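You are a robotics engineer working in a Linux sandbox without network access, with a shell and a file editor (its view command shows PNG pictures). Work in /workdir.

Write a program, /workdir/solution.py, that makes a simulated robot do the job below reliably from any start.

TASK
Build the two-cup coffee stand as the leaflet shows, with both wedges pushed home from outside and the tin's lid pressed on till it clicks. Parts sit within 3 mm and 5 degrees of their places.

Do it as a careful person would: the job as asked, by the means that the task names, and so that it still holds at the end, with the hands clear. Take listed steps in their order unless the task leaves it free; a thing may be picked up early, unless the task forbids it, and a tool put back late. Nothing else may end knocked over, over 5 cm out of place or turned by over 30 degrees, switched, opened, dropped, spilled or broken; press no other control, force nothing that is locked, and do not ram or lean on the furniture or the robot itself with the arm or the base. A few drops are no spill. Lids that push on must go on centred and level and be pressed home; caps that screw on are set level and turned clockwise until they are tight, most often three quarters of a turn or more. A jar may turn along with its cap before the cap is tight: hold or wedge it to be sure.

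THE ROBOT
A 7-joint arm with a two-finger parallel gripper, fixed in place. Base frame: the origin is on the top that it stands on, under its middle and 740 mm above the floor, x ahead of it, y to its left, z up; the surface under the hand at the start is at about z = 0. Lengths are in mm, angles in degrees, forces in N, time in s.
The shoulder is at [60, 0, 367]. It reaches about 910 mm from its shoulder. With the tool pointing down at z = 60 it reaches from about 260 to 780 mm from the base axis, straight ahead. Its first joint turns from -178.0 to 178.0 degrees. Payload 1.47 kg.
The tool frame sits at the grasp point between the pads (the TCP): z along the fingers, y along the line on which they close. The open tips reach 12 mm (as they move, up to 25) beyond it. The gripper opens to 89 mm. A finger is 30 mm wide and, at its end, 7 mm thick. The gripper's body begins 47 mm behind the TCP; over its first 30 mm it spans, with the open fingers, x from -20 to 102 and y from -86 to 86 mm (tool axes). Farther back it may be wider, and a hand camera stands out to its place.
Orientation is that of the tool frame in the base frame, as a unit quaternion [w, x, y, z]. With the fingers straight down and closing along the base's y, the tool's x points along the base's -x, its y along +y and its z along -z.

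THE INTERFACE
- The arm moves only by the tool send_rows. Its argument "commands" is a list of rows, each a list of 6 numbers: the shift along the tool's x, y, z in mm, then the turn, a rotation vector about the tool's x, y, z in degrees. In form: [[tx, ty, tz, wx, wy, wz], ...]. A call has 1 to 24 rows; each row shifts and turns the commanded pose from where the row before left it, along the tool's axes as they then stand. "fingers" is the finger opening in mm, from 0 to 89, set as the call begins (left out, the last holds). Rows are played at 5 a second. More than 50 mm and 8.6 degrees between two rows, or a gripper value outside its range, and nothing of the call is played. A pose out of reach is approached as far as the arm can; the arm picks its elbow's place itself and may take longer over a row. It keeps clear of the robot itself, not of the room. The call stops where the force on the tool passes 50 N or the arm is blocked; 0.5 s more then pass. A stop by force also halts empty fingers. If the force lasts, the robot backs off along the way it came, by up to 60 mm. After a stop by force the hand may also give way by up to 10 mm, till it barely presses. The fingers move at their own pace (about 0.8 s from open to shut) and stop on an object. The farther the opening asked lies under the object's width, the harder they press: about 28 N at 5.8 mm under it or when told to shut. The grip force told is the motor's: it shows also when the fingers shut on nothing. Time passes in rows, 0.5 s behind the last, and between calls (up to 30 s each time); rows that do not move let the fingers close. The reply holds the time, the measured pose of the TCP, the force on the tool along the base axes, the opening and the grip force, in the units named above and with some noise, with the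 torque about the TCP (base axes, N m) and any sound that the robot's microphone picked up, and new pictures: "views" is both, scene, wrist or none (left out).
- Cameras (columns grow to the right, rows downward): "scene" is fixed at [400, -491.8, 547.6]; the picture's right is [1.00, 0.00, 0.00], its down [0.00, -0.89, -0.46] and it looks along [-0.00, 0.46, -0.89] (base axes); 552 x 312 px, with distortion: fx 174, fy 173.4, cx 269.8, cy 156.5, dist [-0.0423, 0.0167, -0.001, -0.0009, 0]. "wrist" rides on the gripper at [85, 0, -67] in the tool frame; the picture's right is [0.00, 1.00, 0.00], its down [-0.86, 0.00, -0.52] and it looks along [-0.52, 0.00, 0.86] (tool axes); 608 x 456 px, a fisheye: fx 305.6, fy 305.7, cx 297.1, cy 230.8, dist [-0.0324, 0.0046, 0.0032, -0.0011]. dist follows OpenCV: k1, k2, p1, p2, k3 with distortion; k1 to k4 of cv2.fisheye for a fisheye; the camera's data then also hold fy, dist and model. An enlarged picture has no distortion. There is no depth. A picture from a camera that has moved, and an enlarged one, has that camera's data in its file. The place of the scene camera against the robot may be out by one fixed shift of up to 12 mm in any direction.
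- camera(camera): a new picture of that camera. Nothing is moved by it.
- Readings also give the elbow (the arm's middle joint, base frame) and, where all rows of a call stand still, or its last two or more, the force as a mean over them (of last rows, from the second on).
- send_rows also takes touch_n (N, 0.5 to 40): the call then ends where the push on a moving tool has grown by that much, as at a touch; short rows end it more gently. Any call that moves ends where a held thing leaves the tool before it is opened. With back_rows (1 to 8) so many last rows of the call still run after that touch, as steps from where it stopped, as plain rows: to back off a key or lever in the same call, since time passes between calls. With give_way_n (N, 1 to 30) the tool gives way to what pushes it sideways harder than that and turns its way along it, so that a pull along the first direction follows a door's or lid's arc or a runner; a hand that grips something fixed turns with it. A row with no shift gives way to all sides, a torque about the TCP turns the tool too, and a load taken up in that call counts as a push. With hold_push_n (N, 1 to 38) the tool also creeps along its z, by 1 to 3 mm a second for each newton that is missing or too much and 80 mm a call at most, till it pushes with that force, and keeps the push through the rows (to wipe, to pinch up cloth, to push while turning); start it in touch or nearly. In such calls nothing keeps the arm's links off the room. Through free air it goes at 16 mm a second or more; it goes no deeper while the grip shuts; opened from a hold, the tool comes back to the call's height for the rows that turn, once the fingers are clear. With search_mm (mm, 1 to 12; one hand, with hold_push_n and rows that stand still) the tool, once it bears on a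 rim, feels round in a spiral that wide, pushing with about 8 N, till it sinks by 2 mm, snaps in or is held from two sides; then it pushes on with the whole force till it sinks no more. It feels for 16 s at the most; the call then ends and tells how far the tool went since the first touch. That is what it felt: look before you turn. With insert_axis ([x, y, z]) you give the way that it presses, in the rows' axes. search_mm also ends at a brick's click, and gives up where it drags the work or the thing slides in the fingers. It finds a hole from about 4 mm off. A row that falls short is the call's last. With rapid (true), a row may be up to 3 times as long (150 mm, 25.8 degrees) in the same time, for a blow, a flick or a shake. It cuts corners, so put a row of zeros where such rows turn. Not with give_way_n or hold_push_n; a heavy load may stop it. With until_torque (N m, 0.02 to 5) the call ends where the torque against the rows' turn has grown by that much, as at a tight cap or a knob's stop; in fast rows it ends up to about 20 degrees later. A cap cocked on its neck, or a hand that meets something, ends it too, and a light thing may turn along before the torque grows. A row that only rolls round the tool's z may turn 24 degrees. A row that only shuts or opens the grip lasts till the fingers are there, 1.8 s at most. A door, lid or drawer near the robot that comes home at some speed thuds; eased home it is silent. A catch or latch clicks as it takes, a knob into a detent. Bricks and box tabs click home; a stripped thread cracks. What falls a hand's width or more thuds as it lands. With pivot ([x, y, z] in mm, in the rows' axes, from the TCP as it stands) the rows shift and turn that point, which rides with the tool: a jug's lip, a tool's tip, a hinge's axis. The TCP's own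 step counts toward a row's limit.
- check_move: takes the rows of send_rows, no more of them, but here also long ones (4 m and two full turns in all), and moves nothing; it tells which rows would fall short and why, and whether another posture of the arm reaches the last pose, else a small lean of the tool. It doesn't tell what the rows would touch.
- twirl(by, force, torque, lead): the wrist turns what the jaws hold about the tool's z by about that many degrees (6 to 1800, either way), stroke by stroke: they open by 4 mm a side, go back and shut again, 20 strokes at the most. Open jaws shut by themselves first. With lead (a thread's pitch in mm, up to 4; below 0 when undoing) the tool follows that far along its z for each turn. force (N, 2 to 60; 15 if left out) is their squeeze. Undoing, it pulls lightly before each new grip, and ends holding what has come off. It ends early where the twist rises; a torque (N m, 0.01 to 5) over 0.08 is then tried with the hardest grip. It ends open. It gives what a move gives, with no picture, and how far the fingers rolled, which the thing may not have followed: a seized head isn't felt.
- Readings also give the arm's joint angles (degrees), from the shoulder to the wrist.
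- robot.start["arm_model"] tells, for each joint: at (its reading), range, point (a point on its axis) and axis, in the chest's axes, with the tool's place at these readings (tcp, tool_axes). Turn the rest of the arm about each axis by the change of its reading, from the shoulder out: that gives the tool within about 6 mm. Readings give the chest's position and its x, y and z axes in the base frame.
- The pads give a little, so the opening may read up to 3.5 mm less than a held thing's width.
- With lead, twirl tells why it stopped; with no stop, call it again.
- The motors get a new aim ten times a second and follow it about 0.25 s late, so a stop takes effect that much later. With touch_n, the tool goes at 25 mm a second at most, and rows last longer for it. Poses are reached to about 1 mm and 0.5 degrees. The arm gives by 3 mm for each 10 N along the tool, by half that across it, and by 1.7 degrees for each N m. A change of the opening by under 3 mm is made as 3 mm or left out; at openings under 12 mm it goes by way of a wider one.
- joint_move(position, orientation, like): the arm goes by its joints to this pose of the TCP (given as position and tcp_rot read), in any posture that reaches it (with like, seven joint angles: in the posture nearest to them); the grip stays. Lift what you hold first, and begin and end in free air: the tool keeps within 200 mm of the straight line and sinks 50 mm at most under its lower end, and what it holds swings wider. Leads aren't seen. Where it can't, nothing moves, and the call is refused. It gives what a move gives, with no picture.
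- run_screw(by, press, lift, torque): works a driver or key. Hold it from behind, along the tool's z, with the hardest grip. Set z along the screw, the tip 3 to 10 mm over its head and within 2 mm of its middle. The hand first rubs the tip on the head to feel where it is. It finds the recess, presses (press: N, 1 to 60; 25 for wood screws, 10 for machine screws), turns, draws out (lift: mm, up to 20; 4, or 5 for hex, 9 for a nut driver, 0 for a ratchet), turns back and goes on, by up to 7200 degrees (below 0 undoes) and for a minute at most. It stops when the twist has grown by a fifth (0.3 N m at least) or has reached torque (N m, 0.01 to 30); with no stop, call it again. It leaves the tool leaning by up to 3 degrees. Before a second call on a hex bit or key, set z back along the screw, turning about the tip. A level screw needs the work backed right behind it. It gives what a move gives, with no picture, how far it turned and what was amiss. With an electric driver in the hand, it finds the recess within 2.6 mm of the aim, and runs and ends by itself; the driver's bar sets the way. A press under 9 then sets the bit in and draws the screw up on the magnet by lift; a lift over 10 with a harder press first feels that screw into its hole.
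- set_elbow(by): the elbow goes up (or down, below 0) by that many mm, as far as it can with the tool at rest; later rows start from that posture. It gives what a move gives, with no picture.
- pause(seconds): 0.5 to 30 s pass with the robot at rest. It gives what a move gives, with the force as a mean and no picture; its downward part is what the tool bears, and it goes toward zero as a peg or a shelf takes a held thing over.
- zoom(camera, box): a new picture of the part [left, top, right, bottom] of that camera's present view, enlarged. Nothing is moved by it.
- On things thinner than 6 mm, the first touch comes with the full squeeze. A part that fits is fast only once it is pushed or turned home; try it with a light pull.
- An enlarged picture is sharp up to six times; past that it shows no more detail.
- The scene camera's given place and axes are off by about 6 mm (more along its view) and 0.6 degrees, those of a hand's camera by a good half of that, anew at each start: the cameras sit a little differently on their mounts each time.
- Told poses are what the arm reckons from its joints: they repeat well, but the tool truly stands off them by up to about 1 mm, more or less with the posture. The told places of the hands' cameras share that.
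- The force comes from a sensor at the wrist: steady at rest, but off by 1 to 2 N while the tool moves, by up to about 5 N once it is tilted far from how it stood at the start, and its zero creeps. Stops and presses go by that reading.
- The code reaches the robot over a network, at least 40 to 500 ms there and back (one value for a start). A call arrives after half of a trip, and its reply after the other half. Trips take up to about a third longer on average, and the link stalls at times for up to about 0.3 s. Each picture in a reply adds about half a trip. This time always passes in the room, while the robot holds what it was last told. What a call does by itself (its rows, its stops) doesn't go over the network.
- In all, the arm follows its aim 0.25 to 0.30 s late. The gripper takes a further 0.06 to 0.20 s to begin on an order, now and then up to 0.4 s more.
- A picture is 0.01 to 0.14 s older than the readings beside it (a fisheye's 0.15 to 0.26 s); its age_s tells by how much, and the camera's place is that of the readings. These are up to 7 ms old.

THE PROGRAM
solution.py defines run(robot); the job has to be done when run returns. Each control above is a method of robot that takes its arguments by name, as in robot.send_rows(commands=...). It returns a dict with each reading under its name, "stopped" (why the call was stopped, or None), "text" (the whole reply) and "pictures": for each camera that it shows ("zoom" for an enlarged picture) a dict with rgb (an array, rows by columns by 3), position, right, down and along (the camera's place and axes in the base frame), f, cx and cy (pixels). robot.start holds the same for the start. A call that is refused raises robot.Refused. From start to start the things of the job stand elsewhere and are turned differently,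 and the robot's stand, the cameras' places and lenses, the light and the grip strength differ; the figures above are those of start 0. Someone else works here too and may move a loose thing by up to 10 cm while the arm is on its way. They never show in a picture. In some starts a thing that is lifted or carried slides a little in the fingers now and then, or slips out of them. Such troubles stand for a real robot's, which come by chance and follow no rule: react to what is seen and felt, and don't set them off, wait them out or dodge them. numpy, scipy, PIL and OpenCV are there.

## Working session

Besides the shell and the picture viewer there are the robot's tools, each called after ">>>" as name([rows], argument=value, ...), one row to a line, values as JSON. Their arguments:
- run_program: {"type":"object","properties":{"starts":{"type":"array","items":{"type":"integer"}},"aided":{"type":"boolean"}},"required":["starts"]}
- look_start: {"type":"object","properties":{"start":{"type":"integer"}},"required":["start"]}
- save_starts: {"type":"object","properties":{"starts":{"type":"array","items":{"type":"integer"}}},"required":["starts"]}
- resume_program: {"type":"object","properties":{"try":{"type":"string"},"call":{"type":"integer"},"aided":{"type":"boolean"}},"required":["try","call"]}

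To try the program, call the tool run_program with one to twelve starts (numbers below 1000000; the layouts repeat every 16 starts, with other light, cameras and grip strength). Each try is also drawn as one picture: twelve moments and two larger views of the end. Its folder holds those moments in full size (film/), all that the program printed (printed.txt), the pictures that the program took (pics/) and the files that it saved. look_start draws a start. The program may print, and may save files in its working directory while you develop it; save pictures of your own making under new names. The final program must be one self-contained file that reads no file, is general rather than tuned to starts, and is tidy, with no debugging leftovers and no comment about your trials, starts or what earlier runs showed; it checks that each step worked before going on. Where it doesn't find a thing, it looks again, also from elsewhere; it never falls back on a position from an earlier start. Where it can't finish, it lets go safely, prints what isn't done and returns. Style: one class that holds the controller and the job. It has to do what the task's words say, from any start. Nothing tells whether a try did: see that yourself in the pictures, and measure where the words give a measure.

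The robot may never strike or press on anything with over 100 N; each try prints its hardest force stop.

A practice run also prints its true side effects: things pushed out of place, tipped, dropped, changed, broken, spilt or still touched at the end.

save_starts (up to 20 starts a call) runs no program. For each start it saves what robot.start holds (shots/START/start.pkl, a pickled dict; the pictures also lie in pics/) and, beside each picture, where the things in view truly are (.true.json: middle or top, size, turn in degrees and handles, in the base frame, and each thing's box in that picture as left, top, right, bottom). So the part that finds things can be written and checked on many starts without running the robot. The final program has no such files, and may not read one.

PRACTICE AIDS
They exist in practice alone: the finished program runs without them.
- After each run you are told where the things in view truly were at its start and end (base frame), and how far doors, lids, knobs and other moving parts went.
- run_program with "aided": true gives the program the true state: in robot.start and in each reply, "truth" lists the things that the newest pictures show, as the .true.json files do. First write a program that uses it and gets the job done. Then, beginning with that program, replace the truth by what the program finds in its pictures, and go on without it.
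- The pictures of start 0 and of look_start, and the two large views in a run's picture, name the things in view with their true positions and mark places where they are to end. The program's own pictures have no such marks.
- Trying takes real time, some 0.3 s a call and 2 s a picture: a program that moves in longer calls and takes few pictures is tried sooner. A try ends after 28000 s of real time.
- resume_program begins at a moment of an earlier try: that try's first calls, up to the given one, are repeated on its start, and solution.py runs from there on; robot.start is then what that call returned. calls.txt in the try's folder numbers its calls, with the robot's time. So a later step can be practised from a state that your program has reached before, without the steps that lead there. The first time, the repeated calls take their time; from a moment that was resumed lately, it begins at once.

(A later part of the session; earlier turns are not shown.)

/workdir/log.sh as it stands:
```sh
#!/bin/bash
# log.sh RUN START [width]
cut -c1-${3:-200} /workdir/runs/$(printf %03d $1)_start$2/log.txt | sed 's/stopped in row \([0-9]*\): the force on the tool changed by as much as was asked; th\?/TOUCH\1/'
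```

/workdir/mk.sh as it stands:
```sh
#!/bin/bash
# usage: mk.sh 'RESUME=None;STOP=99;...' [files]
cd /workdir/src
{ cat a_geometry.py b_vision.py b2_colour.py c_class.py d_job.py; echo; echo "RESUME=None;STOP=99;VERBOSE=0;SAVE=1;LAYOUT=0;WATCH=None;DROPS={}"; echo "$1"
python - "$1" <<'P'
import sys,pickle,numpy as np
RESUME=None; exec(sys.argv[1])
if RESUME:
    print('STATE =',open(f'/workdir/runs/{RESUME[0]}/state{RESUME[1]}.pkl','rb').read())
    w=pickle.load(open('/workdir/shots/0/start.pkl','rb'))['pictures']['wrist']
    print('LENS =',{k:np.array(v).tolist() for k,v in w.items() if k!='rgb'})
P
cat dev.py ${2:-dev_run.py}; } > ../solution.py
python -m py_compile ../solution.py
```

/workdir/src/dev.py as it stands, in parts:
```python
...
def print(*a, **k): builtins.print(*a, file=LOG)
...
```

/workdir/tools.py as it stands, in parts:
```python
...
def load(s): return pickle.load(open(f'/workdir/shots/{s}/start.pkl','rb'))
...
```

View /workdir/tmp/a.png

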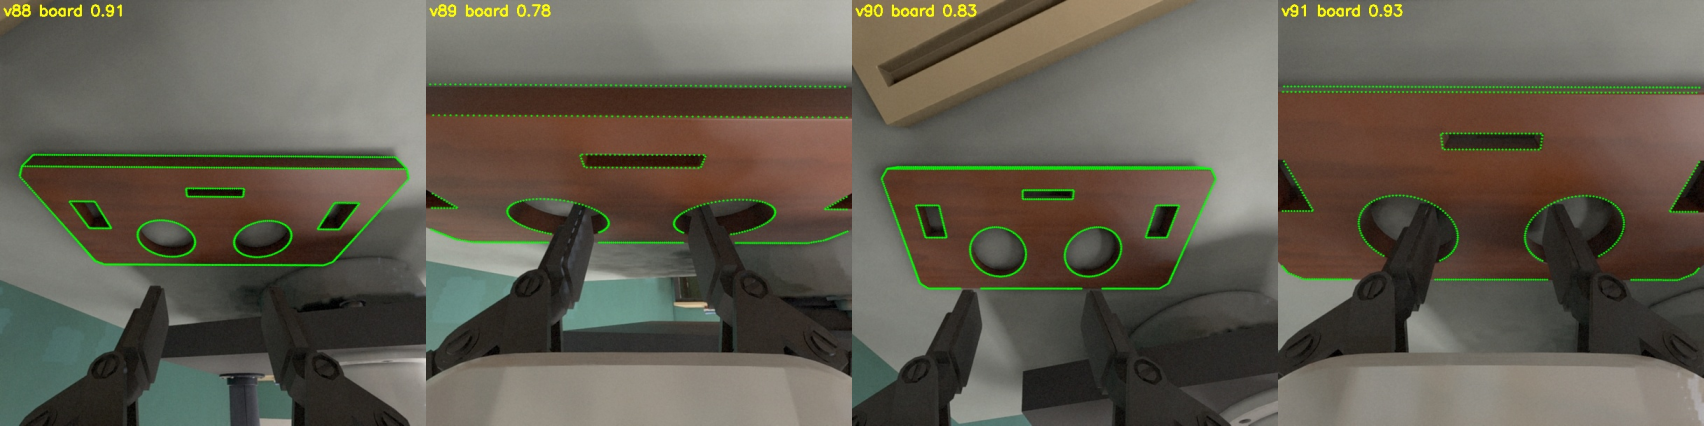

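```bash
cd /workdir && ./mk.sh 'STOP=12;RESUME=("035_start28",437);VERBOSE=1;WATCH="board"'
```

```text
(no output)
```

>>> resume_program(try="035_start28", call=436, aided=true)

```text
start 28: the program ran to its end; ended at 711 s after 47 calls; force stops 0; side effects: none; picture: runs/036_start28/film.png
truly, at the start (base frame, mm): drip dish middle [322.0, -479.0, 8.0], turned -87.0 degrees; enamel cup middle [193.0, -511.0, 29.0], turned -76.0 degrees; stand upright middle [440.0, 195.0, 116.0], turned -90.0 degrees; locking wedge middle [117.0, -148.0, 12.0], turned -112.0 degrees; brass collar middle [104.0, -691.0, 11.0], turned -70.0 degrees; flannel coffee sock middle [433.0, -542.0, 72.0], turned -90.0 degrees; drip dish middle [295.0, -574.0, 8.0], turned -100.0 degrees; enamel cup middle [148.0, -596.0, 29.0], turned -89.0 degrees; stand upright middle [440.0, 130.0, 116.0], turned -90.0 degrees; locking wedge middle [183.0, -200.0, 12.0], turned 107.0 degrees; brass collar middle [251.0, -705.0, 11.0], turned -112.0 degrees; flannel coffee sock middle [433.0, -628.0, 72.0], turned -90.0 degrees; name rail middle [375.0, 95.0, 36.0], turned -90.0 degrees; stand top board middle [219.0, 123.0, 7.0], turned -108.0 degrees; painted crest middle [445.0, 55.0, 42.0], turned -90.0 degrees; wooden coffee scoop middle [448.0, -17.0, 62.0], turned -90.0 degrees
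truly, at the end (base frame, mm): drip dish middle [298.0, -169.0, 32.0], turned -51.0 degrees; enamel cup middle [285.0, -170.0, 57.0], turned -90.0 degrees; stand upright middle [337.0, -115.0, 120.0], turned -90.0 degrees; locking wedge middle [301.0, -561.0, 12.0], turned -142.0 degrees; brass collar middle [104.0, -691.0, 11.0], turned -70.0 degrees; flannel coffee sock middle [433.0, -542.0, 72.0], turned -90.0 degrees; drip dish middle [297.0, -259.0, 32.0], turned -72.0 degrees; enamel cup middle [286.0, -260.0, 57.0], turned -90.0 degrees; stand upright middle [337.0, -315.0, 120.0], turned -90.0 degrees; locking wedge middle [81.0, -462.0, 12.0], turned 107.0 degrees; brass collar middle [251.0, -705.0, 11.0], turned -112.0 degrees; flannel coffee sock middle [433.0, -628.0, 72.0], turned -90.0 degrees; name rail middle [353.0, -215.0, 164.0], turned -90.0 degrees; stand top board middle [312.0, -214.0, 195.0], turned -90.0 degrees; painted crest middle [445.0, 55.0, 42.0], turned -90.0 degrees; wooden coffee scoop middle [362.0, -376.0, 66.0], turned -90.0 degrees
```

```bash
cd /workdir && ./log.sh 36 28 200 | grep -v watch | head -32;  ./log.sh 36 28 200 | grep watch | head -12
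```

```text
   #438 t636.9 send_ {'fingers': 24.1} p[352.5, -184.6, 267.0] F[-0.2, -0.5, -0.3] w24.1/0.1 q[-30, -20, -2, 147, -1, 52, -122]  
== 11 board: call 438 t 636.9 cpu 1
 grip board #2 lean 25 yaw 162 spin None room 25.0
   #439 t638.7 send_ {'fingers': 57.0} p[352.5, -184.6, 266.9] F[-0.2, -0.5, -0.3] w57.1/0.0 q[-30, -20, -2, 147, -1, 52, -122]  
   #440 t639.9 send_ {} p[351.7, -184.7, 294.8] F[-0.1, -0.5, -0.2] w57.1/0.0 q[-30, -22, -2, 144, -1, 58, -122]  
   #441 t644.0 joint {} p[242.7, 115.5, 295.0] F[-0.3, -0.4, -0.1] w57.1/0.0 q[16, -33, 0, 152, 14, 83, 30]  
   #442 t645.9 send_ {} p[243.1, 115.8, 108.5] F[-0.2, -0.3, -0.1] w57.1/0.0 q[19, -2, 2, 163, 24, 41, 18]  
 v88 board ok 0.93 at [219.7 122.5  -0.  -18.4  -0.   -0. ] d [ 0.4 -0.1 -0.  -0.  -0.  -0.1] TRUE[-0.7  0.5  0. ] y0 t0/0
   #445 t650.1 send_ {'touch_n': 4} p[219.5, 123.6, 54.1] F[-0.2, -0.2, -0.1] w57.1/0.0 q[21, 11, 7, 164, 38, 28, 9]  
   #446 t652.1 send_ {'touch_n': 4} p[209.0, 126.4, 31.2] F[-0.1, -0.1, -0.1] w57.1/0.1 q[20, 18, 11, 163, 45, 22, 4]  
 v89 board ok 0.76 at [220.4 122.4  -0.  -18.3  -0.    0. ] d [ 0.6  0.1 -0.   0.   0.   0.1] TRUE[-1.4  0.6  0. ] y0 t0/0
   #448 t654.0 send_ {'fingers': 0.0} p[208.7, 126.6, 33.0] F[-0.6, -0.6, 3.8] w40.9/21.5 q[20, 17, 10, 163, 44, 23, 4]  
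   #449 t655.5 send_ {} p[209.5, 127.0, 39.0] F[-0.2, -0.2, -3.4] w36.8/22.0 q[20, 16, 10, 164, 43, 24, 6]  
 spot [240.   160.     0.   -18.27   0.     0.  ] 0.1
   #450 t658.4 send_ {'touch_n': 10} p[227.9, 164.7, 41.4] F[-0.4, -0.4, -3.1] w36.8/21.4 q[24, 18, 10, 158, 40, 26, 13]  
   #451 t659.6 send_ {'touch_n': 4} p[227.8, 164.8, 38.3] F[-0.2, -0.3, -3.2] w36.8/21.7 q[24, 18, 11, 158, 41, 26, 12]  
   #452 t661.0 send_ {'touch_n': 3} p[228.9, 164.5, 36.1] F[-0.2, -0.3, -3.2] w36.8/21.5 q[23, 19, 11, 158, 41, 25, 12] TOUCH4 
   #453 t662.4 send_ {'fingers': 48.0} p[228.9, 164.5, 36.0] F[-0.3, -0.2, -0.2] w47.6/0.0 q[23, 19, 11, 158, 41, 25, 12]  
   #454 t663.9 send_ {} p[237.9, 161.0, 58.8] F[-0.1, -0.2, -0.2] w47.6/0.1 q[24, 13, 8, 158, 36, 30, 15]  
   #455 t665.2 send_ {'fingers': 57.0} p[237.9, 161.1, 58.7] F[-0.1, -0.3, -0.2] w56.3/0.0 q[24, 13, 8, 158, 36, 30, 15]  
   #456 t666.6 send_ {} p[260.9, 153.8, 108.8] F[-0.3, -0.4, -0.4] w56.3/0.0 q[22, 3, 4, 157, 26, 42, 22]  
 grip board #0 lean 0 yaw 162 spin 0 room 7.8
   #457 t668.0 send_ {'fingers': 62.0} p[260.8, 153.9, 108.6] F[-0.3, -0.4, -0.4] w61.5/0.0 q[22, 3, 4, 157, 26, 42, 22]  
   #458 t669.9 send_ {} p[259.9, 153.7, 294.8] F[-0.2, -0.2, -0.1] w61.5/0.1 q[20, -26, 3, 147, 18, 80, 34]  
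   #459 t671.4 joint {} p[236.8, 176.4, 294.7] F[-0.2, -0.5, -0.2] w61.5/0.0 q[43, -45, 2, 159, 1, 66, 62]  
   #460 t673.3 send_ {} p[236.6, 176.1, 110.8] F[-0.2, -0.4, 0.0] w61.5/0.2 q[42, -10, 4, 173, 3, 17, 62]  
 v90 board ok 0.81 at [243.4 159.6  -0.  -18.5  -0.    0. ] d [ 3.  -0.  -0.   0.  -0.  -0.2] TRUE[-0.4  0.4  0. ] y0 t0/0
   #463 t677.4 send_ {'touch_n': 4} p[229.4, 165.6, 51.0] F[0.1, -0.3, -0.2] w61.5/0.1 q[44, 11, -1, 173, -4, -4, 65]  
   #464 t679.4 send_ {'touch_n': 4} p[228.9, 164.6, 25.4] F[-0.2, -0.3, -0.1] w61.5/0.0 q[45, 20, -2, 171, -3, -11, 65]  
 v91 board ok 0.92 at [243.5 159.5  -0.  -18.6   0.    0. ] d [ 0.1 -0.1  0.  -0.   0.  -0.1] TRUE[-0.5  0.5  0. ] y1 t0/0
   #466 t681.7 send_ {'fingers': 0.0} p[229.0, 165.7, 25.3] F[-0.9, -0.4, -0.1] w45.5/22.1 q[45, 20, -1, 171, -3, -11, 65]  
   #467 t683.6 send_ {'touch_n': 20} p[228.5, 164.6, 51.3] F[-0.5, -0.3, -3.2] w45.5/21.8 q[43, 11, 0, 173, -4, -4, 65]  
      watch 636.9 [352.5, -184.6, 267.0] [([219.0, 123.0, 7.0], 0)]
      watch 638.7 [352.5, -184.6, 266.9] [([219.0, 123.0, 7.0], 0)]
      watch 639.9 [351.7, -184.7, 294.8] [([219.0, 123.0, 7.0], 0)]
      watch 645.9 [243.1, 115.8, 108.5] [([219.0, 123.0, 7.0], 0)]
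      watch 650.1 [219.5, 123.6, 54.1] [([219.0, 123.0, 7.0], 0)]
      watch 652.1 [209.0, 126.4, 31.2] [([219.0, 123.0, 7.0], 0)]
      watch 654.0 [208.7, 126.6, 33.0] [([221.0, 123.0, 7.0], 0)]
      watch 655.5 [209.5, 127.0, 39.0] [([224.0, 123.0, 10.0], 0)]
      watch 658.4 [227.9, 164.7, 41.4] [([242.0, 160.0, 12.0], 0)]
      watch 659.6 [227.8, 164.8, 38.3] [([242.0, 160.0, 9.0], 0)]
      watch 661.0 [228.9, 164.5, 36.1] [([243.0, 160.0, 7.0], 0)]
      watch 662.4 [228.9, 164.5, 36.0] [([243.0, 160.0, 7.0], 0)]
```

```bash
cd /workdir && cat > tmp/sc.py <<'P'
import glob,pickle,sys
for d in sorted(glob.glob('runs/032_*')+glob.glob('runs/035_*')+glob.glob('runs/036_*')):
    last=None; out=[]
    for f in sorted(glob.glob(d+'/v*.pkl')):
        v=pickle.load(open(f,'rb'))
        for t in v['truth'] or []:
            if 'scoop' in t['name'] and t['centre'][2]<70 and abs(t['centre'][0]-358)<12:
                k=(tuple(round(x) for x in t['centre'][:2]),t['tilt'])
                if last is None or k[1]!=last[1]: out.append(f"{f[-7:-4]}:{k[0][0]},{k[0][1]} t{k[1]}")
                last=k
    print(d[5:],' '.join(out))
P
python tmp/sc.py; python - <<'P'
import pickle
v=pickle.load(open('/workdir/runs/035_start18/v067.pkl','rb'))
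print([t for t in v['truth'] if 'scoop' in t['name']])
P
```

```text
032_start16 065:357,-376 t0
032_start17 065:357,-376 t0
032_start18 070:358,-376 t0
032_start19 070:358,-372 t5 075:358,-377 t0
032_start20 065:358,-376 t0
032_start21 075:358,-276 t0
032_start22 068:358,-376 t1 073:358,-377 t0
032_start23 109:357,-377 t0
032_start24 065:358,-377 t0
032_start25 065:358,-377 t0
035_start16 067:357,-377 t0
035_start18 067:362,-376 t5
035_start20 071:359,-376 t1 076:360,-377 t3 081:358,-377 t0
035_start21 
035_start26 072:362,-376 t5
035_start28 067:358,-376 t1 073:357,-376 t0
036_start28 088:362,-376 t5
[{'name': 'wooden coffee scoop', 'centre': [362.0, -376.0, 66.0], 'size': [34.0, 17.0, 115.0], 'yaw': -90.0, 'tilt': 5, 'foot_top_z': [8.0, 124.0]}]
```

```bash
cd /workdir && cat off2.py tools.py | head -90
```

```text
from offline import *
def loadview(run, n, err=np.zeros(6)):
    d = tools.pk(f'{run}/v{n:03d}.pkl'); rgb = np.ascontiguousarray(cv2.imdecode(d['rgb'], 1)[..., ::-1])
    v = Record(**d); v.rgb = rgb; v.lens = dict(d['lens'], rgb=rgb); v.log = np.log(rgb.astype(np.float32) + 25)
    v.saved_camera = v.camera; v.camera = v.told @ twist(err); return v
def overlay(c, part, T, view, col=(0,255,0), im=None):
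    if im is None: im = np.ascontiguousarray(tools.gam(view.rgb))
    P = outline(part.shape, T, view, c.blockers(part, view))[0]
    for uv in project(view.lens, view.camera, apply(T, P)):
        cv2.circle(im, tuple(int(x * 16) for x in uv), 11, col, -1, cv2.LINE_AA, 4)
    return im
import pickle, json, numpy as np, cv2
def load(s): return pickle.load(open(f'/workdir/shots/{s}/start.pkl','rb'))
def truth(s):
    return json.load(open(f'/workdir/shots/{s}/pics/000_wrist.true.json'))['things']
def montage(ims, cols, path, scale=1.0):
    ims=[cv2.resize(i,None,fx=scale,fy=scale,interpolation=cv2.INTER_AREA if scale<1 else cv2.INTER_CUBIC) if scale!=1 else i for i in ims]
    h=max(i.shape[0] for i in ims); w=max(i.shape[1] for i in ims)
    rows=(len(ims)+cols-1)//cols
    out=np.zeros((rows*h,cols*w,3),np.uint8)
    for k,i in enumerate(ims):
        if i.ndim==2: i=np.dstack([i]*3)
        out[(k//cols)*h:(k//cols)*h+i.shape[0],(k%cols)*w:(k%cols)*w+i.shape[1]]=i
    cv2.imwrite(path,out[...,::-1])
def pk(path): return pickle.load(open(path,'rb'))
def proj(p,P):
    P=np.asarray(P,float)-p['position']
    x,y,z=P@p['right'],P@p['down'],P@p['along']
    if p.get('model')=='fisheye':
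        r=np.hypot(x,y)+1e-9; th=np.arctan2(r,z); k=p['dist']
        td=th*(1+k[0]*th**2+k[1]*th**4+k[2]*th**6+k[3]*th**8)
        return np.stack([p['f']*td*x/r+p['cx'],p['fy']*td*y/r+p['cy']],-1)
    x=x/z;y=y/z
    if p.get('model')=='radial':
        k=p['dist']; r2=x*x+y*y; g=1+k[0]*r2+k[1]*r2**2+k[4]*r2**3
        x,y=x*g+2*k[2]*x*y+k[3]*(r2+2*x*x),y*g+k[2]*(r2+2*y*y)+2*k[3]*x*y
    return np.stack([p['f']*x+p['cx'],p.get('fy',p['f'])*y+p['cy']],-1)
def ray(p,uv):
    uv=np.asarray(uv,float)
    x=(uv[...,0]-p['cx'])/p['f']; y=(uv[...,1]-p['cy'])/p.get('fy',p['f'])
    if p.get('model')=='fisheye':
        td=np.hypot(x,y)+1e-9; th=td.copy(); k=p['dist']
        for _ in range(10): th=td/(1+k[0]*th**2+k[1]*th**4+k[2]*th**6+k[3]*th**8)
        x,y,z=x/td*np.sin(th),y/td*np.sin(th),np.cos(th)
    else: z=np.ones_like(x)
    d=x[...,None]*p['right']+y[...,None]*p['down']+z[...,None]*p['along']
    return d/np.linalg.norm(d,axis=-1,keepdims=True)
def hit(p,uv,z):
    d=ray(p,uv); return p['position']+d*((z-p['position'][2])/d[...,2])[...,None]
def plane(p,o,u,v,w,h,res):
    a,b=np.meshgrid(np.arange(int(w/res))*res,np.arange(int(h/res))*res)
    P=np.array(o,float)+a[...,None]*np.array(u,float)+b[...,None]*np.array(v,float)
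    m=proj(p,P).astype(np.float32)
    ok=(m[...,0]>=1)&(m[...,1]>=1)&(m[...,0]<p['rgb'].shape[1]-2)&(m[...,1]<p['rgb'].shape[0]-2)
    return cv2.remap(p['rgb'],m[...,0],m[...,1],cv2.INTER_CUBIC),ok
def stitch(ps,o,u,v,w,h,res):
    out=None
    for p in ps:
        im,ok=plane(p,o,u,v,w,h,res)
        if out is None: out=im*0
        out[ok]=im[ok]
    return out
def save(path,im): cv2.imwrite(path,im[...,::-1] if im.ndim==3 else im)
def grid(im,x0,y0,res,step=10,sx=1,sy=1,lab=2):
    im=im.copy(); ov=im.copy()
    for k in range(-100,100):
        u=int(round((k*step-x0)*sx/res)); v=int(round((k*step-y0)*sy/res))
        if 0<=u<im.shape[1]: cv2.line(ov,(u,0),(u,im.shape[0]),(0,255,255),1)
        if 0<=v<im.shape[0]: cv2.line(ov,(0,v),(im.shape[1],v),(0,255,255),1)
    im=cv2.addWeighted(im,0.8,ov,0.2,0)
    for k in range(-100,100,lab):
        u=int(round((k*step-x0)*sx/res)); v=int(round((k*step-y0)*sy/res))
        if 0<=u<im.shape[1]: cv2.putText(im,str(k*step),(u-12,12),0,0.4,(255,255,0),1)
        if 0<=v<im.shape[0]: cv2.putText(im,str(k*step),(0,v+4),0,0.4,(255,255,0),1)
    return im
def gam(a,g=0.7): return np.clip((a/255.)**g*255,0,255).astype(np.uint8)
```

```bash
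cd /workdir; ls; wc -l src/*; cat mk.sh; cat src/a_geometry.py
```

```text
__pycache__
basic.py
bench1.py
bench2.py
bench3.py
ed.py
eng.py
ikk.py
kin.py
log.sh
m1.py
m2.py
m3.py
m4.py
m5.py
m6.py
m7.py
m8.py
m9.py
mk.sh
off2.py
offline.py
pics
runs
sheet.py
shots
solution.py
src
st.py
start0
tmp
tools.py
  443 src/a_geometry.py
  149 src/b2_colour.py
   98 src/b_vision.py
  442 src/c_class.py
  471 src/d_job.py
  107 src/dev.py
   56 src/dev_aided.py
   21 src/dev_collect.py
   69 src/dev_run.py
   19 src/dev_x1.py
   19 src/dev_x2.py
   17 src/dev_x3.py
   17 src/dev_x4.py
    4 src/z_run.py
 1932 total
#!/bin/bash
# usage: mk.sh 'RESUME=None;STOP=99;...' [files]
cd /workdir/src
{ cat a_geometry.py b_vision.py b2_colour.py c_class.py d_job.py; echo; echo "RESUME=None;STOP=99;VERBOSE=0;SAVE=1;LAYOUT=0;WATCH=None;DROPS={}"; echo "$1"
python - "$1" <<'P'
import sys,pickle,numpy as np
RESUME=None; exec(sys.argv[1])
if RESUME:
    print('STATE =',open(f'/workdir/runs/{RESUME[0]}/state{RESUME[1]}.pkl','rb').read())
    w=pickle.load(open('/workdir/shots/0/start.pkl','rb'))['pictures']['wrist']
    print('LENS =',{k:np.array(v).tolist() for k,v in w.items() if k!='rgb'})
P
cat dev.py ${2:-dev_run.py}; } > ../solution.py
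python -m py_compile ../solution.py
"""Builds the two-cup coffee stand.

Every part is found by its colour, then measured by fitting its edges to enlarged pictures of the wrist camera,
which is first calibrated on the stand's base. A part is measured again in the hand, felt into its seat, and
checked in a last picture. Lengths are in mm, angles in degrees; poses are 4 x 4 matrices in the base frame.
"""
from functools import lru_cache
from types import SimpleNamespace as Record

import cv2
import numpy as np
from numpy.linalg import inv, norm
from scipy.ndimage import gaussian_filter1d
from scipy.optimize import minimize
from scipy.spatial import ConvexHull
from scipy.spatial.transform import Rotation


# ---------------------------------------------------------------- poses

def pose(x=0, y=0, z=0, yaw=0, pitch=0, roll=0):
    T = np.eye(4)
    T[:3, :3] = Rotation.from_euler("ZYX", [yaw, pitch, roll], degrees=True).as_matrix()
    T[:3, 3] = x, y, z
    return T


def twist(six):
    """The pose made of a shift and a rotation vector."""
    T = np.eye(4)
    T[:3, :3] = Rotation.from_rotvec(six[3:], degrees=True).as_matrix()
    T[:3, 3] = six[:3]
    return T


def untwist(T):
    return np.r_[T[:3, 3], Rotation.from_matrix(T[:3, :3]).as_rotvec(degrees=True)]


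def apply(T, points):
    return np.asarray(points, float) @ T[:3, :3].T + T[:3, 3]


def shifted(T, by):
    T = T.copy()
    T[:3, 3] += by
    return T


def raised(T, by):
    return shifted(T, [0, 0, by])


def between(A, B, share):
    return A @ twist(share * untwist(inv(A) @ B))


def turned(T, frame, angle):
    """The pose, turned about the z axis of a frame."""
    return frame @ pose(yaw=angle) @ inv(frame) @ T


def yaw_of(T):
    return np.degrees(np.arctan2(T[1, 0], T[0, 0]))


def tilt_of(T):
    return np.degrees(np.arccos(np.clip(T[2, 2], -1, 1)))


def wrap(angle):
    return (angle + 180) % 360 - 180


def unit(vectors):
    return vectors / (norm(vectors, axis=-1, keepdims=True) + 1e-12)


def pointing_down(yaw, lean=0):
    """The tool's attitude: camera towards yaw + 180, wrist leaning towards the camera's side."""
    return pose(yaw=yaw, pitch=-lean) @ np.diag([-1., 1., -1., 1.])


def rows_along(start, goal, pace):
    """The rows of send_rows for a straight move."""
    step = untwist(inv(start) @ goal)
    count = int(max(1, np.ceil(norm(step[:3]) / pace), np.ceil(norm(step[3:]) / 8)))
    stops = [between(start, goal, i / count) for i in range(count + 1)]
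    return [untwist(inv(a) @ b).tolist() for a, b in zip(stops, stops[1:])]


# ---------------------------------------------------------------- shapes

def ring(radius, z, x=0, y=0, sides=48):
    angles = np.arange(sides) * 2 * np.pi / sides
    return np.c_[x + radius * np.cos(angles), y + radius * np.sin(angles), np.full(sides, z)]


def lathe(*profile, sides=48):
    return np.vstack([ring(radius, z, sides=sides) for radius, z in profile])


def rect(x0, x1, y0, y1, z, chamfer=0):
    c = chamfer
    corners = [(x0 + c, y0), (x1 - c, y0), (x1, y0 + c), (x1, y1 - c), (x1 - c, y1), (x0 + c, y1), (x0, y1 - c),
               (x0, y0 + c)]
    return np.array([(x, y, z) for x, y in corners[::1 if chamfer else 2]], float)


def box(x0, x1, y0, y1, z0, z1, chamfer=0):
    return np.vstack([rect(x0, x1, y0, y1, z0, chamfer), rect(x0, x1, y0, y1, z1, chamfer)])


def prism(profile, half_width):
    return np.array([(x, side * half_width, z) for x, z in profile for side in (-1, 1)], float)


def depth_outside(points, planes):
    return (points @ planes[:, :3].T + planes[:, 3]).max(axis=1)


def solid(pieces, rims=(), step=1.5):
    """A shape of convex pieces and rims of holes, with points along its edges and the faces that meet there."""
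    edges, planes = [], []
    for owner, corners in enumerate(pieces):
        hull = ConvexHull(corners)
        planes.append(np.unique(hull.equations.round(4), axis=0))
        normals = hull.equations[:, :3]
        for face, (triangle, neighbours) in enumerate(zip(hull.simplices, hull.neighbors)):
            for opposite, other in enumerate(neighbours):
                if other > face and normals[face] @ normals[other] < 0.9999:
                    a, b = corners[np.delete(triangle, opposite)]
                    edges.append([*a, *b, *normals[face], *normals[other], owner])
    for rim in rims:
        up = unit(np.cross(rim[0] - rim.mean(0), rim[1] - rim.mean(0)))
        edges += [[*a, *b, *up, *unit(np.cross(up, b - a)), -1] for a, b in zip(rim, np.roll(rim, -1, 0))]
    edges = np.array(edges)
    counts = np.maximum(1, np.round(norm(edges[:, 3:6] - edges[:, :3], axis=1) / step)).astype(int)
    share = np.concatenate([(np.arange(n) + 0.5) / n for n in counts])[:, None]
    edges = np.repeat(edges, counts, axis=0)
    points = edges[:, :3] * (1 - share) + edges[:, 3:6] * share
    keep = np.ones(len(points), bool)
    for owner, piece in enumerate(planes):
        keep &= np.isin(edges[:, 12], (owner, -1)) | (depth_outside(points, piece) > 0.2)
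    edges, corners = edges[keep], np.vstack(pieces)
    middle = (corners.min(0) + corners.max(0)) / 2
    centre = np.average([piece.mean(0) for piece in pieces], axis=0, weights=[ConvexHull(piece).volume for piece in pieces])
    return Record(points=points[keep], along=unit(edges[:, 3:6] - edges[:, :3]), face=edges[:, 6:9],
                  other_face=edges[:, 9:12], rim=edges[:, 12] < 0, planes=planes, pieces=pieces, corners=corners,
                  middle=middle, radius=norm(corners - middle, axis=1).max(), centre=centre)


def lowest(shape, T):
    return apply(T, shape.corners)[:, 2].min()


def highest(shape, T):
    return apply(T, shape.corners)[:, 2].max()


def grounded(shape, T):
    """The pose with the same attitude in which the shape stands on the floor, its middle over the origin."""
    return shifted(T, -np.r_[apply(T, shape.middle)[:2], lowest(shape, T)])


def apart(shape, A, B):
    """How far the shape's middle goes from one pose to the other."""
    return norm(apply(A, shape.middle) - apply(B, shape.middle))


def hidden(points, eye, planes, margin):
    """Which points the convex piece, grown by margin, hides from the eye."""
    slope = (eye - points) @ planes[:, :3].T
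    cut = (margin - points @ planes[:, :3].T - planes[:, 3]) / np.where(np.abs(slope) < 1e-9, 1e-9, slope)
    return np.where(slope < 0, cut, 0).max(1).clip(min=0) < np.where(slope >= 0, cut, 1).min(1).clip(max=1)


def gap(shape_a, A, shape_b, B, enough):
    """About how far two shapes are apart, up to enough."""
    least = enough
    if norm(apply(A, shape_a.middle) - apply(B, shape_b.middle)) > shape_a.radius + shape_b.radius + enough:
        return least
    for one, other, T in ((shape_a, shape_b, inv(B) @ A), (shape_b, shape_a, inv(A) @ B)):
        points = apply(T, one.points[::1 + len(one.points) // 700])
        for corners, planes in zip(other.pieces, other.planes):
            near = points[((points > corners.min(0) - least) & (points < corners.max(0) + least)).all(1)]
            if len(near):
                least = min(least, depth_outside(near, planes).min())
    return least


def tip_reach(opening):
    """How far the finger tips stand beyond the TCP."""
    return 55 * np.sqrt(1 - (0.645 - (89 - opening) / 110) ** 2) - 29.6


@lru_cache(None)
def hand_shape(opening, with_camera=True):
    tip, y = tip_reach(opening), opening / 2
    linkage = [(y + 2, tip - 42), (y + 16, tip - 42), (y + 43, tip - 72), (y + 43, tip - 86), (30, -95), (20, -55)]
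    finger = [box(-15, 15, y, y + 7, tip - 42, tip), box(-9, 9, y + 7, y + 12.5, tip - 45, tip - 10),
              prism(linkage, 13)[:, [1, 0, 2]]]
    pieces = finger + [piece * [1, -1, 1] for piece in finger]
    pieces.append(np.vstack([rect(-23, 23, -51, 51, -49), rect(-36, 36, -54, 54, -150), rect(-38, 38, -38, 38, -170)]))
    if with_camera:
        pieces += [prism([(36, -135), (36, -115), (72, -78), (92, -62), (104, -72), (112, -95), (90, -108)], 16),
                   box(-62, -33, -22, 22, -128, -84), lathe((46, -170), (46, -295), sides=12)]
    return solid(pieces, step=5)


def fingertips_shape():
    """The tips of the wide open fingers, exact enough to calibrate the camera on."""
    finger = [box(-14, 14, 44.9, 47, -24, 10.7), box(-15, 15, 47, 52.7, -24, 11.2), box(-9, 9, 52.7, 57.5, -24, 1.5)]
    shape = solid(finger + [piece * [1, -1, 1] for piece in finger], step=0.7)
    x, y, z = np.abs(shape.points[:, 0]), np.abs(shape.points[:, 1]), shape.points[:, 2]
    keep = (x > 10) & (y > 52.6) & (z > 3) | (y > 47.1) & (z > 11.1) | (y < 45) & ((z > 10.6) | (shape.points[:, 0] < 0) & (z > -18))
    for name in ("points", "along", "face", "other_face", "rim"):
        setattr(shape, name, getattr(shape, name)[keep])
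    return shape


# The parts' own axes are those they have on the stand: x to its back, z up.
def base_shape():
    rims = [ring(36.5, 0, -18, y) for y in (-10, 80)] + [rect(4.4, 39.6, y - 9.6, y + 9.6, 0) for y in (-65, 135)]
    return solid([box(-67.5, 67.5, -165, 165, -25, 0, 8)], rims + [ring(28.2, 0, -24, -126), ring(5.8, 0, 40, -126, 24)])


def board_shape():
    rims = [ring(26.5, 14, -15.5, y) for y in (-45, 45)] + [rect(1, 30, y - 9.6, y + 9.6, 14) for y in (-100, 100)]
    return solid([box(-57.5, 57.5, -130, 130, 0, 14, 7)], rims + [rect(35, 42, -20.5, 20.5, 14)])


def upright_shape():
    pieces = [box(-17, 17, -9, 9, -16, 0), prism([(-29, 0), (-29, 23), (-17, 51.5), (29, 51.5), (29, 0)], 9),
              box(-17, 29, -9, 9, 51.5, 107), prism([(-17, 107), (-29, 137), (-29, 161.5), (11.5, 161.5), (11.5, 107)], 9),
              box(11.5, 20.6, -9, 9, 107, 133.4), box(20.6, 29, -9, 9, 107, 161.5),
              np.vstack([box(-23, 5, -9, 9, 161.5, 199), rect(-20.5, 2.5, -6.5, 6.5, 203)])]
    hole = np.array([(-14.6, 9, 174.3), (-14.6, 9, 189.3), (-3.6, 9, 189.3), (-3.6, 9, 174.3)])
    return solid(pieces, [hole, hole[::-1] * [1, -1, 1]])


def crest_shape():
    arc = [(45 * np.cos(a), 7.4 + 39.7 * np.sin(a)) for a in np.linspace(0, np.pi, 15)]
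    return solid([prism([(-45, 0), (45, 0)] + arc, 3)[:, [1, 0, 2]], box(-3, 3, -20, 20, -12, 0)])


def cup_shape():
    handle = [apply(pose(-27 - 19 * np.sin(a), 0, 33 + 17 * np.cos(a), pitch=90 - np.degrees(a)), ring(2.9, 0, sides=12))
              for a in np.linspace(0.1, np.pi - 0.1, 13)]
    return solid([lathe((27.5, 0), (28, 58)), np.vstack(handle)], [ring(24.9, 58)])


def sock_shape():
    handle = np.vstack([ring(r, x, 9, 0, 16) for r, x in ((4, -40), (6, -43), (6, -77), (4, -80))])[:, [2, 1, 0]]
    return solid([lathe((27, 0), (27, 3), (24, 4.5)), handle], [ring(19.4, 4.5)])


SHAPES = {
    "base": base_shape(),
    "dish": solid([lathe((34, 0), (35, 15))], [ring(31.9, 15)]),
    "cup": cup_shape(),
    "tin": solid([lathe((27, 0), (27, 62))], [ring(23.9, 62)]),
    "scoop": solid([lathe((5, 0), (5, 81), sides=24),
                    lathe((17, -4.9), (15, 5.1), (7.9, 11.2), sides=32)[:, [2, 1, 0]] + [0, 0, 97.6]]),
    "lid": solid([lathe((28, 6), (28, 10.2)), lathe((8, 10.2), (10.1, 26.2), (3, 28), sides=24),
                  lathe((23, 0), (23.5, 6))]),
    "upright": upright_shape(),
    "rail": solid([box(-4, 4, -126, 126, 20, 48), box(-4, 4, -90.5, 90.5, 0, 20), box(-4, 4, 109.5, 126, 0, 20),
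                   box(-4, 4, -126, -109.5, 0, 20)]),
    "board": board_shape(),
    "wedge": solid([box(-15.8, -0.2, -6.8, 6.8, 0.2, 23.8),
                    np.vstack([prism([(-1, 0), (-1, 12.8), (29.1, 0), (29.1, 9.6)], 5.1), prism([(36.2, 0), (36.2, 7.1)], 3)])],
                   step=1),
    "crest": crest_shape(),
    "collar": solid([lathe((30, 12), (30, 21)), lathe((24.7, 0), (26, 12))], [ring(22.9, 21), ring(22.9, 0)[::-1]]),
    "sock": sock_shape(),
    "parts rack": solid([box(-20, 100, -140, 140, -12, 10)], step=5),
    "sock rack": solid([box(-34, 34, -100, 100, -12, 0), box(-34, 34, -100, -84, -110, -12),
                        box(-34, 34, 84, 100, -110, -12)], step=5),
    "robot": solid([box(-142, 152, -142, 232, 62, 112), box(-110, 110, -100, 190, 0, 62),
                    lathe((70, 112), (70, 430), sides=16) + [60, 0, 0]], step=8),
    "leaflet and wall": solid([prism([(130, -12), (250, 310), (330, 310), (330, -12)], 225) - [0, 80, 0],
                               box(315, 330, -1100, 400, -12, 800)], step=20),
}
FINGERTIPS = fingertips_shape()
ROUND = ("dish", "tin", "lid", "collar")
LOOSE = ("board", "lid", "tin", "cup", "cup", "dish", "dish", "collar", "collar", "wedge", "wedge")
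TURNS = {**dict.fromkeys(ROUND, (0,)), **dict.fromkeys(("cup", "sock"), (0, 4, -4, 8, -8)), "wedge": (0, 8, -8, 16, -16)}
BASE_TOP = 27.8
SHOULDER = np.array([60., 0., 367.])

# The points of the table over which the camera looks for things.
SCAN = [(270, y) for y in (150, -100, -350, -600)]

# The racks and what they hold, seen from the rack.
RACKS = {
    "full parts rack": [("parts rack", pose()), ("rail", pose()), ("scoop", pose(70, -112, -7)),
                        ("crest", pose(70, -40, 12.5)), ("upright", pose(65, 35, 10.5)), ("upright", pose(65, 100, 10.5))],
    "full sock rack": [("sock rack", pose()), ("sock", pose(y=-43)), ("sock", pose(y=43))],
}
SHAPES.update({rack: solid([apply(T, piece) for kind, T in held for piece in SHAPES[kind].pieces])
               for rack, held in RACKS.items()})

# Each part's kind and its place, seen from the middle of the base's top, in the leaflet's order.
STEPS = [
    ("dish", pose(-18, 80, -3.3)), ("dish", pose(-18, -10, -3.3)),
    ("cup", pose(-18, 80, -0.2)), ("cup", pose(-18, -10, -0.2)),
    ("tin", pose(-24, -126, -8)),
    ("scoop", pose(40, -126, -18)), ("lid", pose(-24, -126, 48)),
    ("upright", pose(22, -65, 0)), ("upright", pose(22, 135, 0)),
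    ("rail", pose(38, 35, 113.5)),
    ("board", pose(-2.5, 35, 161.5)),
    ("wedge", pose(12.9, 144, 175.5, -90)), ("wedge", pose(12.9, -74, 175.5, 90)),
    ("crest", pose(36, 35, 175.5)),
    ("collar", pose(-18, 80, 163.5)), ("collar", pose(-18, -10, 163.5)),
    ("sock", pose(-18, 80, 184.5)), ("sock", pose(-18, -10, 184.5)),
]

# What each kind goes into, if not the base.
HOLDERS = {"cup": "dish", "lid": "tin", "wedge": "upright", "crest": "board", "collar": "board", "sock": "collar"}
WITH_PLAY = ("cup", "sock")

# How a kind goes in: from what height over its seat, below what height nothing can catch it any more, the height of
# its leading end in its own axes, the push that sends it home, how far the hand may lean then, and how far it may be
# left to drop because the fingers reach below its flange.
FITS = {kind: Record(**dict(zip(("depth", "inside", "lead", "push", "lean", "drop"), values))) for kind, values in {
    "dish": (3.5, 1.8, 0, 4, 0, 0),
    "cup": (12, 5, 0, 4, 25, 0),
    "tin": (8, 5, 0, 8, 25, 0),
    "scoop": (18, 14, 0, 6, 60, 0),
    "lid": (6, 4.5, 0, 38, 0, 0),
    "upright": (16, 11, -16, 10, 60, 0),
    "rail": (48, 22, 10, 10, 60, 0),
    "board": (42, 30, 0, 10, 0, 0),
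    "wedge": (2, 0, 0, 3, 0, 0),
    "crest": (12, 8, -12, 10, 60, 0),
    "collar": (12, 8.5, 0, 10, 0, 6),
    "sock": (92, 10, 0, 4, 60, 0),
}.items()}
SEARCH = [(0, 0), (0, 0)] + [spot[:2] for radius, sides in ((0.8, 6), (1.6, 10)) for spot in ring(radius, 0, sides=sides)]


# ---------------------------------------------------------------- grips

AROUND = range(0, 360, 15)
SKEWS = (0, 20, -20)


def pinches(point, width, depths, yaws, cost=0, leans=(0, -12, 12, -22, 22, -30, 30, -38, 38, -46, 46, -54, -62), skews=(0,)):
    """Ways to pinch a part at a point where it is so wide, with the finger tips so far past that point.

    A skew pinch closes aslant, and turns the part by so much.
    """
    return [Record(frame=pose(*point, yaw + skew), width=width, depth=depth, lean=lean,
                   aligned=pose(*point, skew) @ inv(pose(*point)),
                   cost=cost + abs(lean) / 3 + 8 * shallow + 4 * rank * (len(yaws) == 2) + 2 * abs(skew))
            for rank, yaw in enumerate(yaws) for shallow, depth in enumerate(depths) for lean in leans for skew in skews]


PINCHES = {
    "dish": pinches((0, 0, 13), 70, (8.7,), AROUND),
    "cup": pinches((0, 0, 42), 56, (12,), (0, 180)) + pinches((0, 0, 42), 56, (12,), AROUND, 30),
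    "tin": pinches((0, 0, 44), 54, (12,), AROUND),
    "scoop": pinches((3.1, 0, 97), 16, (19,), (90, -90)) + pinches((0, 0, 55), 10, (8,), AROUND, 30),
    "lid": pinches((0, 0, 22), 20, (10,), AROUND) + pinches((0, 0, 8), 56, (8,), AROUND, 50),
    "upright": (pinches((-9, 0, 185), 18, (15,), (180, 0)) + pinches((-9, 0, 180), 28, (12,), (90, -90), 30)
                + pinches((6, 0, 85), 46, (12,), (90, -90), 25)),
    "rail": pinches((0, 30, 38), 8, (16,), (-90,)) + pinches((0, -30, 38), 8, (16,), (90,)),
    "board": (pinches((-15.5, 0, 8), 46, (6,), (180, 0), leans=(0,))
              + [pinch for x, z, lean in ((6, 9.5, 25), (9, 11, 35), (10.5, 12.5, 45)) for side in (-1, 1)
                 for pinch in pinches((-15.5 + side * x, 0, z), 41, (0,), (90 - 90 * side,), 2 * side + 2, (lean,))]),
    "wedge": (pinches((-8, 0, 14), 14, (11.5,), (180, 0), skews=SKEWS) + pinches((-8, 0, 25), 16, (10.5, 6), (90, -90), 12, skews=SKEWS)
              + [pinch for x in (-17, 1) for pinch in pinches((x, 0, 18), 14, (8,), (180, 0), 14, skews=SKEWS)]
              + [pinch for x in (19, 28) for pinch in pinches((x, 0, 7), 10, (5,), (180, 0), 16, skews=SKEWS)]),
    "crest": pinches((0, 0, 30), 6, (16,), (90, -90)),
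    "collar": pinches((0, 0, 17), 60, (10, 4), AROUND),
    "sock": pinches((-60, 0, 9), 12, (19, 9), (180, 0)),
}


def grips_for(kind, T):
    """The ways to hold a part that lies at T, each as deep as the surface under it allows; the best first.

    Those that are not final serve only to fetch it to a better spot, or to set it upright.
    """
    grips, floor = [], 0 if kind == "sock" else lowest(SHAPES[kind], T)
    for number, pinch in enumerate(PINCHES[kind]):
        frame = T @ pinch.frame
        if abs(frame[2, 1]) > 0.14:
            continue
        down = unit(frame[2, 1] * frame[:3, 1] - [0, 0, 1])
        frame[:3, :3] = np.c_[np.cross(frame[:3, 1], down), frame[:3, 1], down]
        sine, cosine, height = abs(np.sin(np.radians(pinch.lean))), np.cos(np.radians(pinch.lean)), frame[2, 3] - floor - 1.5
        depth = min(pinch.depth, height / (sine + cosine))
        aside = np.sign(pinch.lean) * max(0, 15 - (height - depth * cosine) / (sine + 1e-9))
        tool = inv(T) @ frame @ pose(pitch=-pinch.lean) @ pose(-aside, 0, depth - tip_reach(pinch.width - 2))
        final = 180 - tilt_of(tool) < FITS[kind].lean + 8 and np.allclose(pinch.aligned, pose())
        grips.append(Record(T=tool, aligned=pinch.aligned, width=pinch.width, opening=pinch.width + 16, lean=pinch.lean,
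                            number=number, final=final, cost=pinch.cost + 30 * (not final)))
    return sorted(grips, key=lambda grip: grip.cost)


def fits_round(kind, grip):
    """Whether the hand meets the part with its pads only. The board is held inside its holes."""
    return kind == "board" or gap(hand_shape(grip.width + 3), grip.T, SHAPES[kind], grip.aligned, 1) > 0.3


def way_down(shape, T, grip):
    """How to let go of a part, turned about its pinch, so that it comes to rest as upright as it can; and the cost."""
    if tilt_of(T) < 10:
        return grounded(shape, pose(yaw=yaw_of(T))), 0
    poses = [grounded(shape, T @ grip.T @ pose(pitch=turn) @ inv(grip.T)) for turn in range(0, 360, 5)]
    heights, count = [apply(at, shape.centre)[2] for at in poses], len(poses)

    def settled(i):
        lower = min(i % count, (i - 1) % count, (i + 1) % count, key=heights.__getitem__)
        return lower if lower == i else settled(lower)

    options = []
    for i, at in enumerate(poses):
        hand, lean = hand_shape(grip.width), 180 - tilt_of(at @ grip.T)
        drop = max(0, 1.5 - lowest(hand, at @ grip.T), 10 - apply(at @ grip.T, hand.pieces[-3])[:, 2].min())
        tilt = max(tilt_of(poses[settled(i + slack)]) for slack in (-2, 0, 2))
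        if lean < 66:
            options.append((tilt + drop + abs(wrap(5 * (i - settled(i)))) / 4 + lean / 10, i, drop))
    cost, i, drop = min(options)
    return raised(poses[i], drop), cost


@lru_cache(None)
def rests(kind):
    """The attitudes in which a kind can lie on a level surface."""
    shape, found = SHAPES[kind], []
    hull = ConvexHull(shape.corners).equations
    heights = -(hull[:, :3] @ shape.centre + hull[:, 3])
    for height, down in sorted(zip(heights, hull[:, :3]), key=lambda pair: pair[0]):
        foot = shape.centre + height * down
        if kind in ROUND:
            down = np.array([norm(down[:2]), 0, down[2]])
        if depth_outside(foot[None], hull)[0] < 0.2 and all(down @ other < 0.93 for other in found):
            found.append(down)
    return [grounded(shape, twist(np.r_[0, 0, 0, Rotation.align_vectors([[0, 0, -1]], [down])[0].as_rotvec(degrees=True)]))
            for down in found]
```

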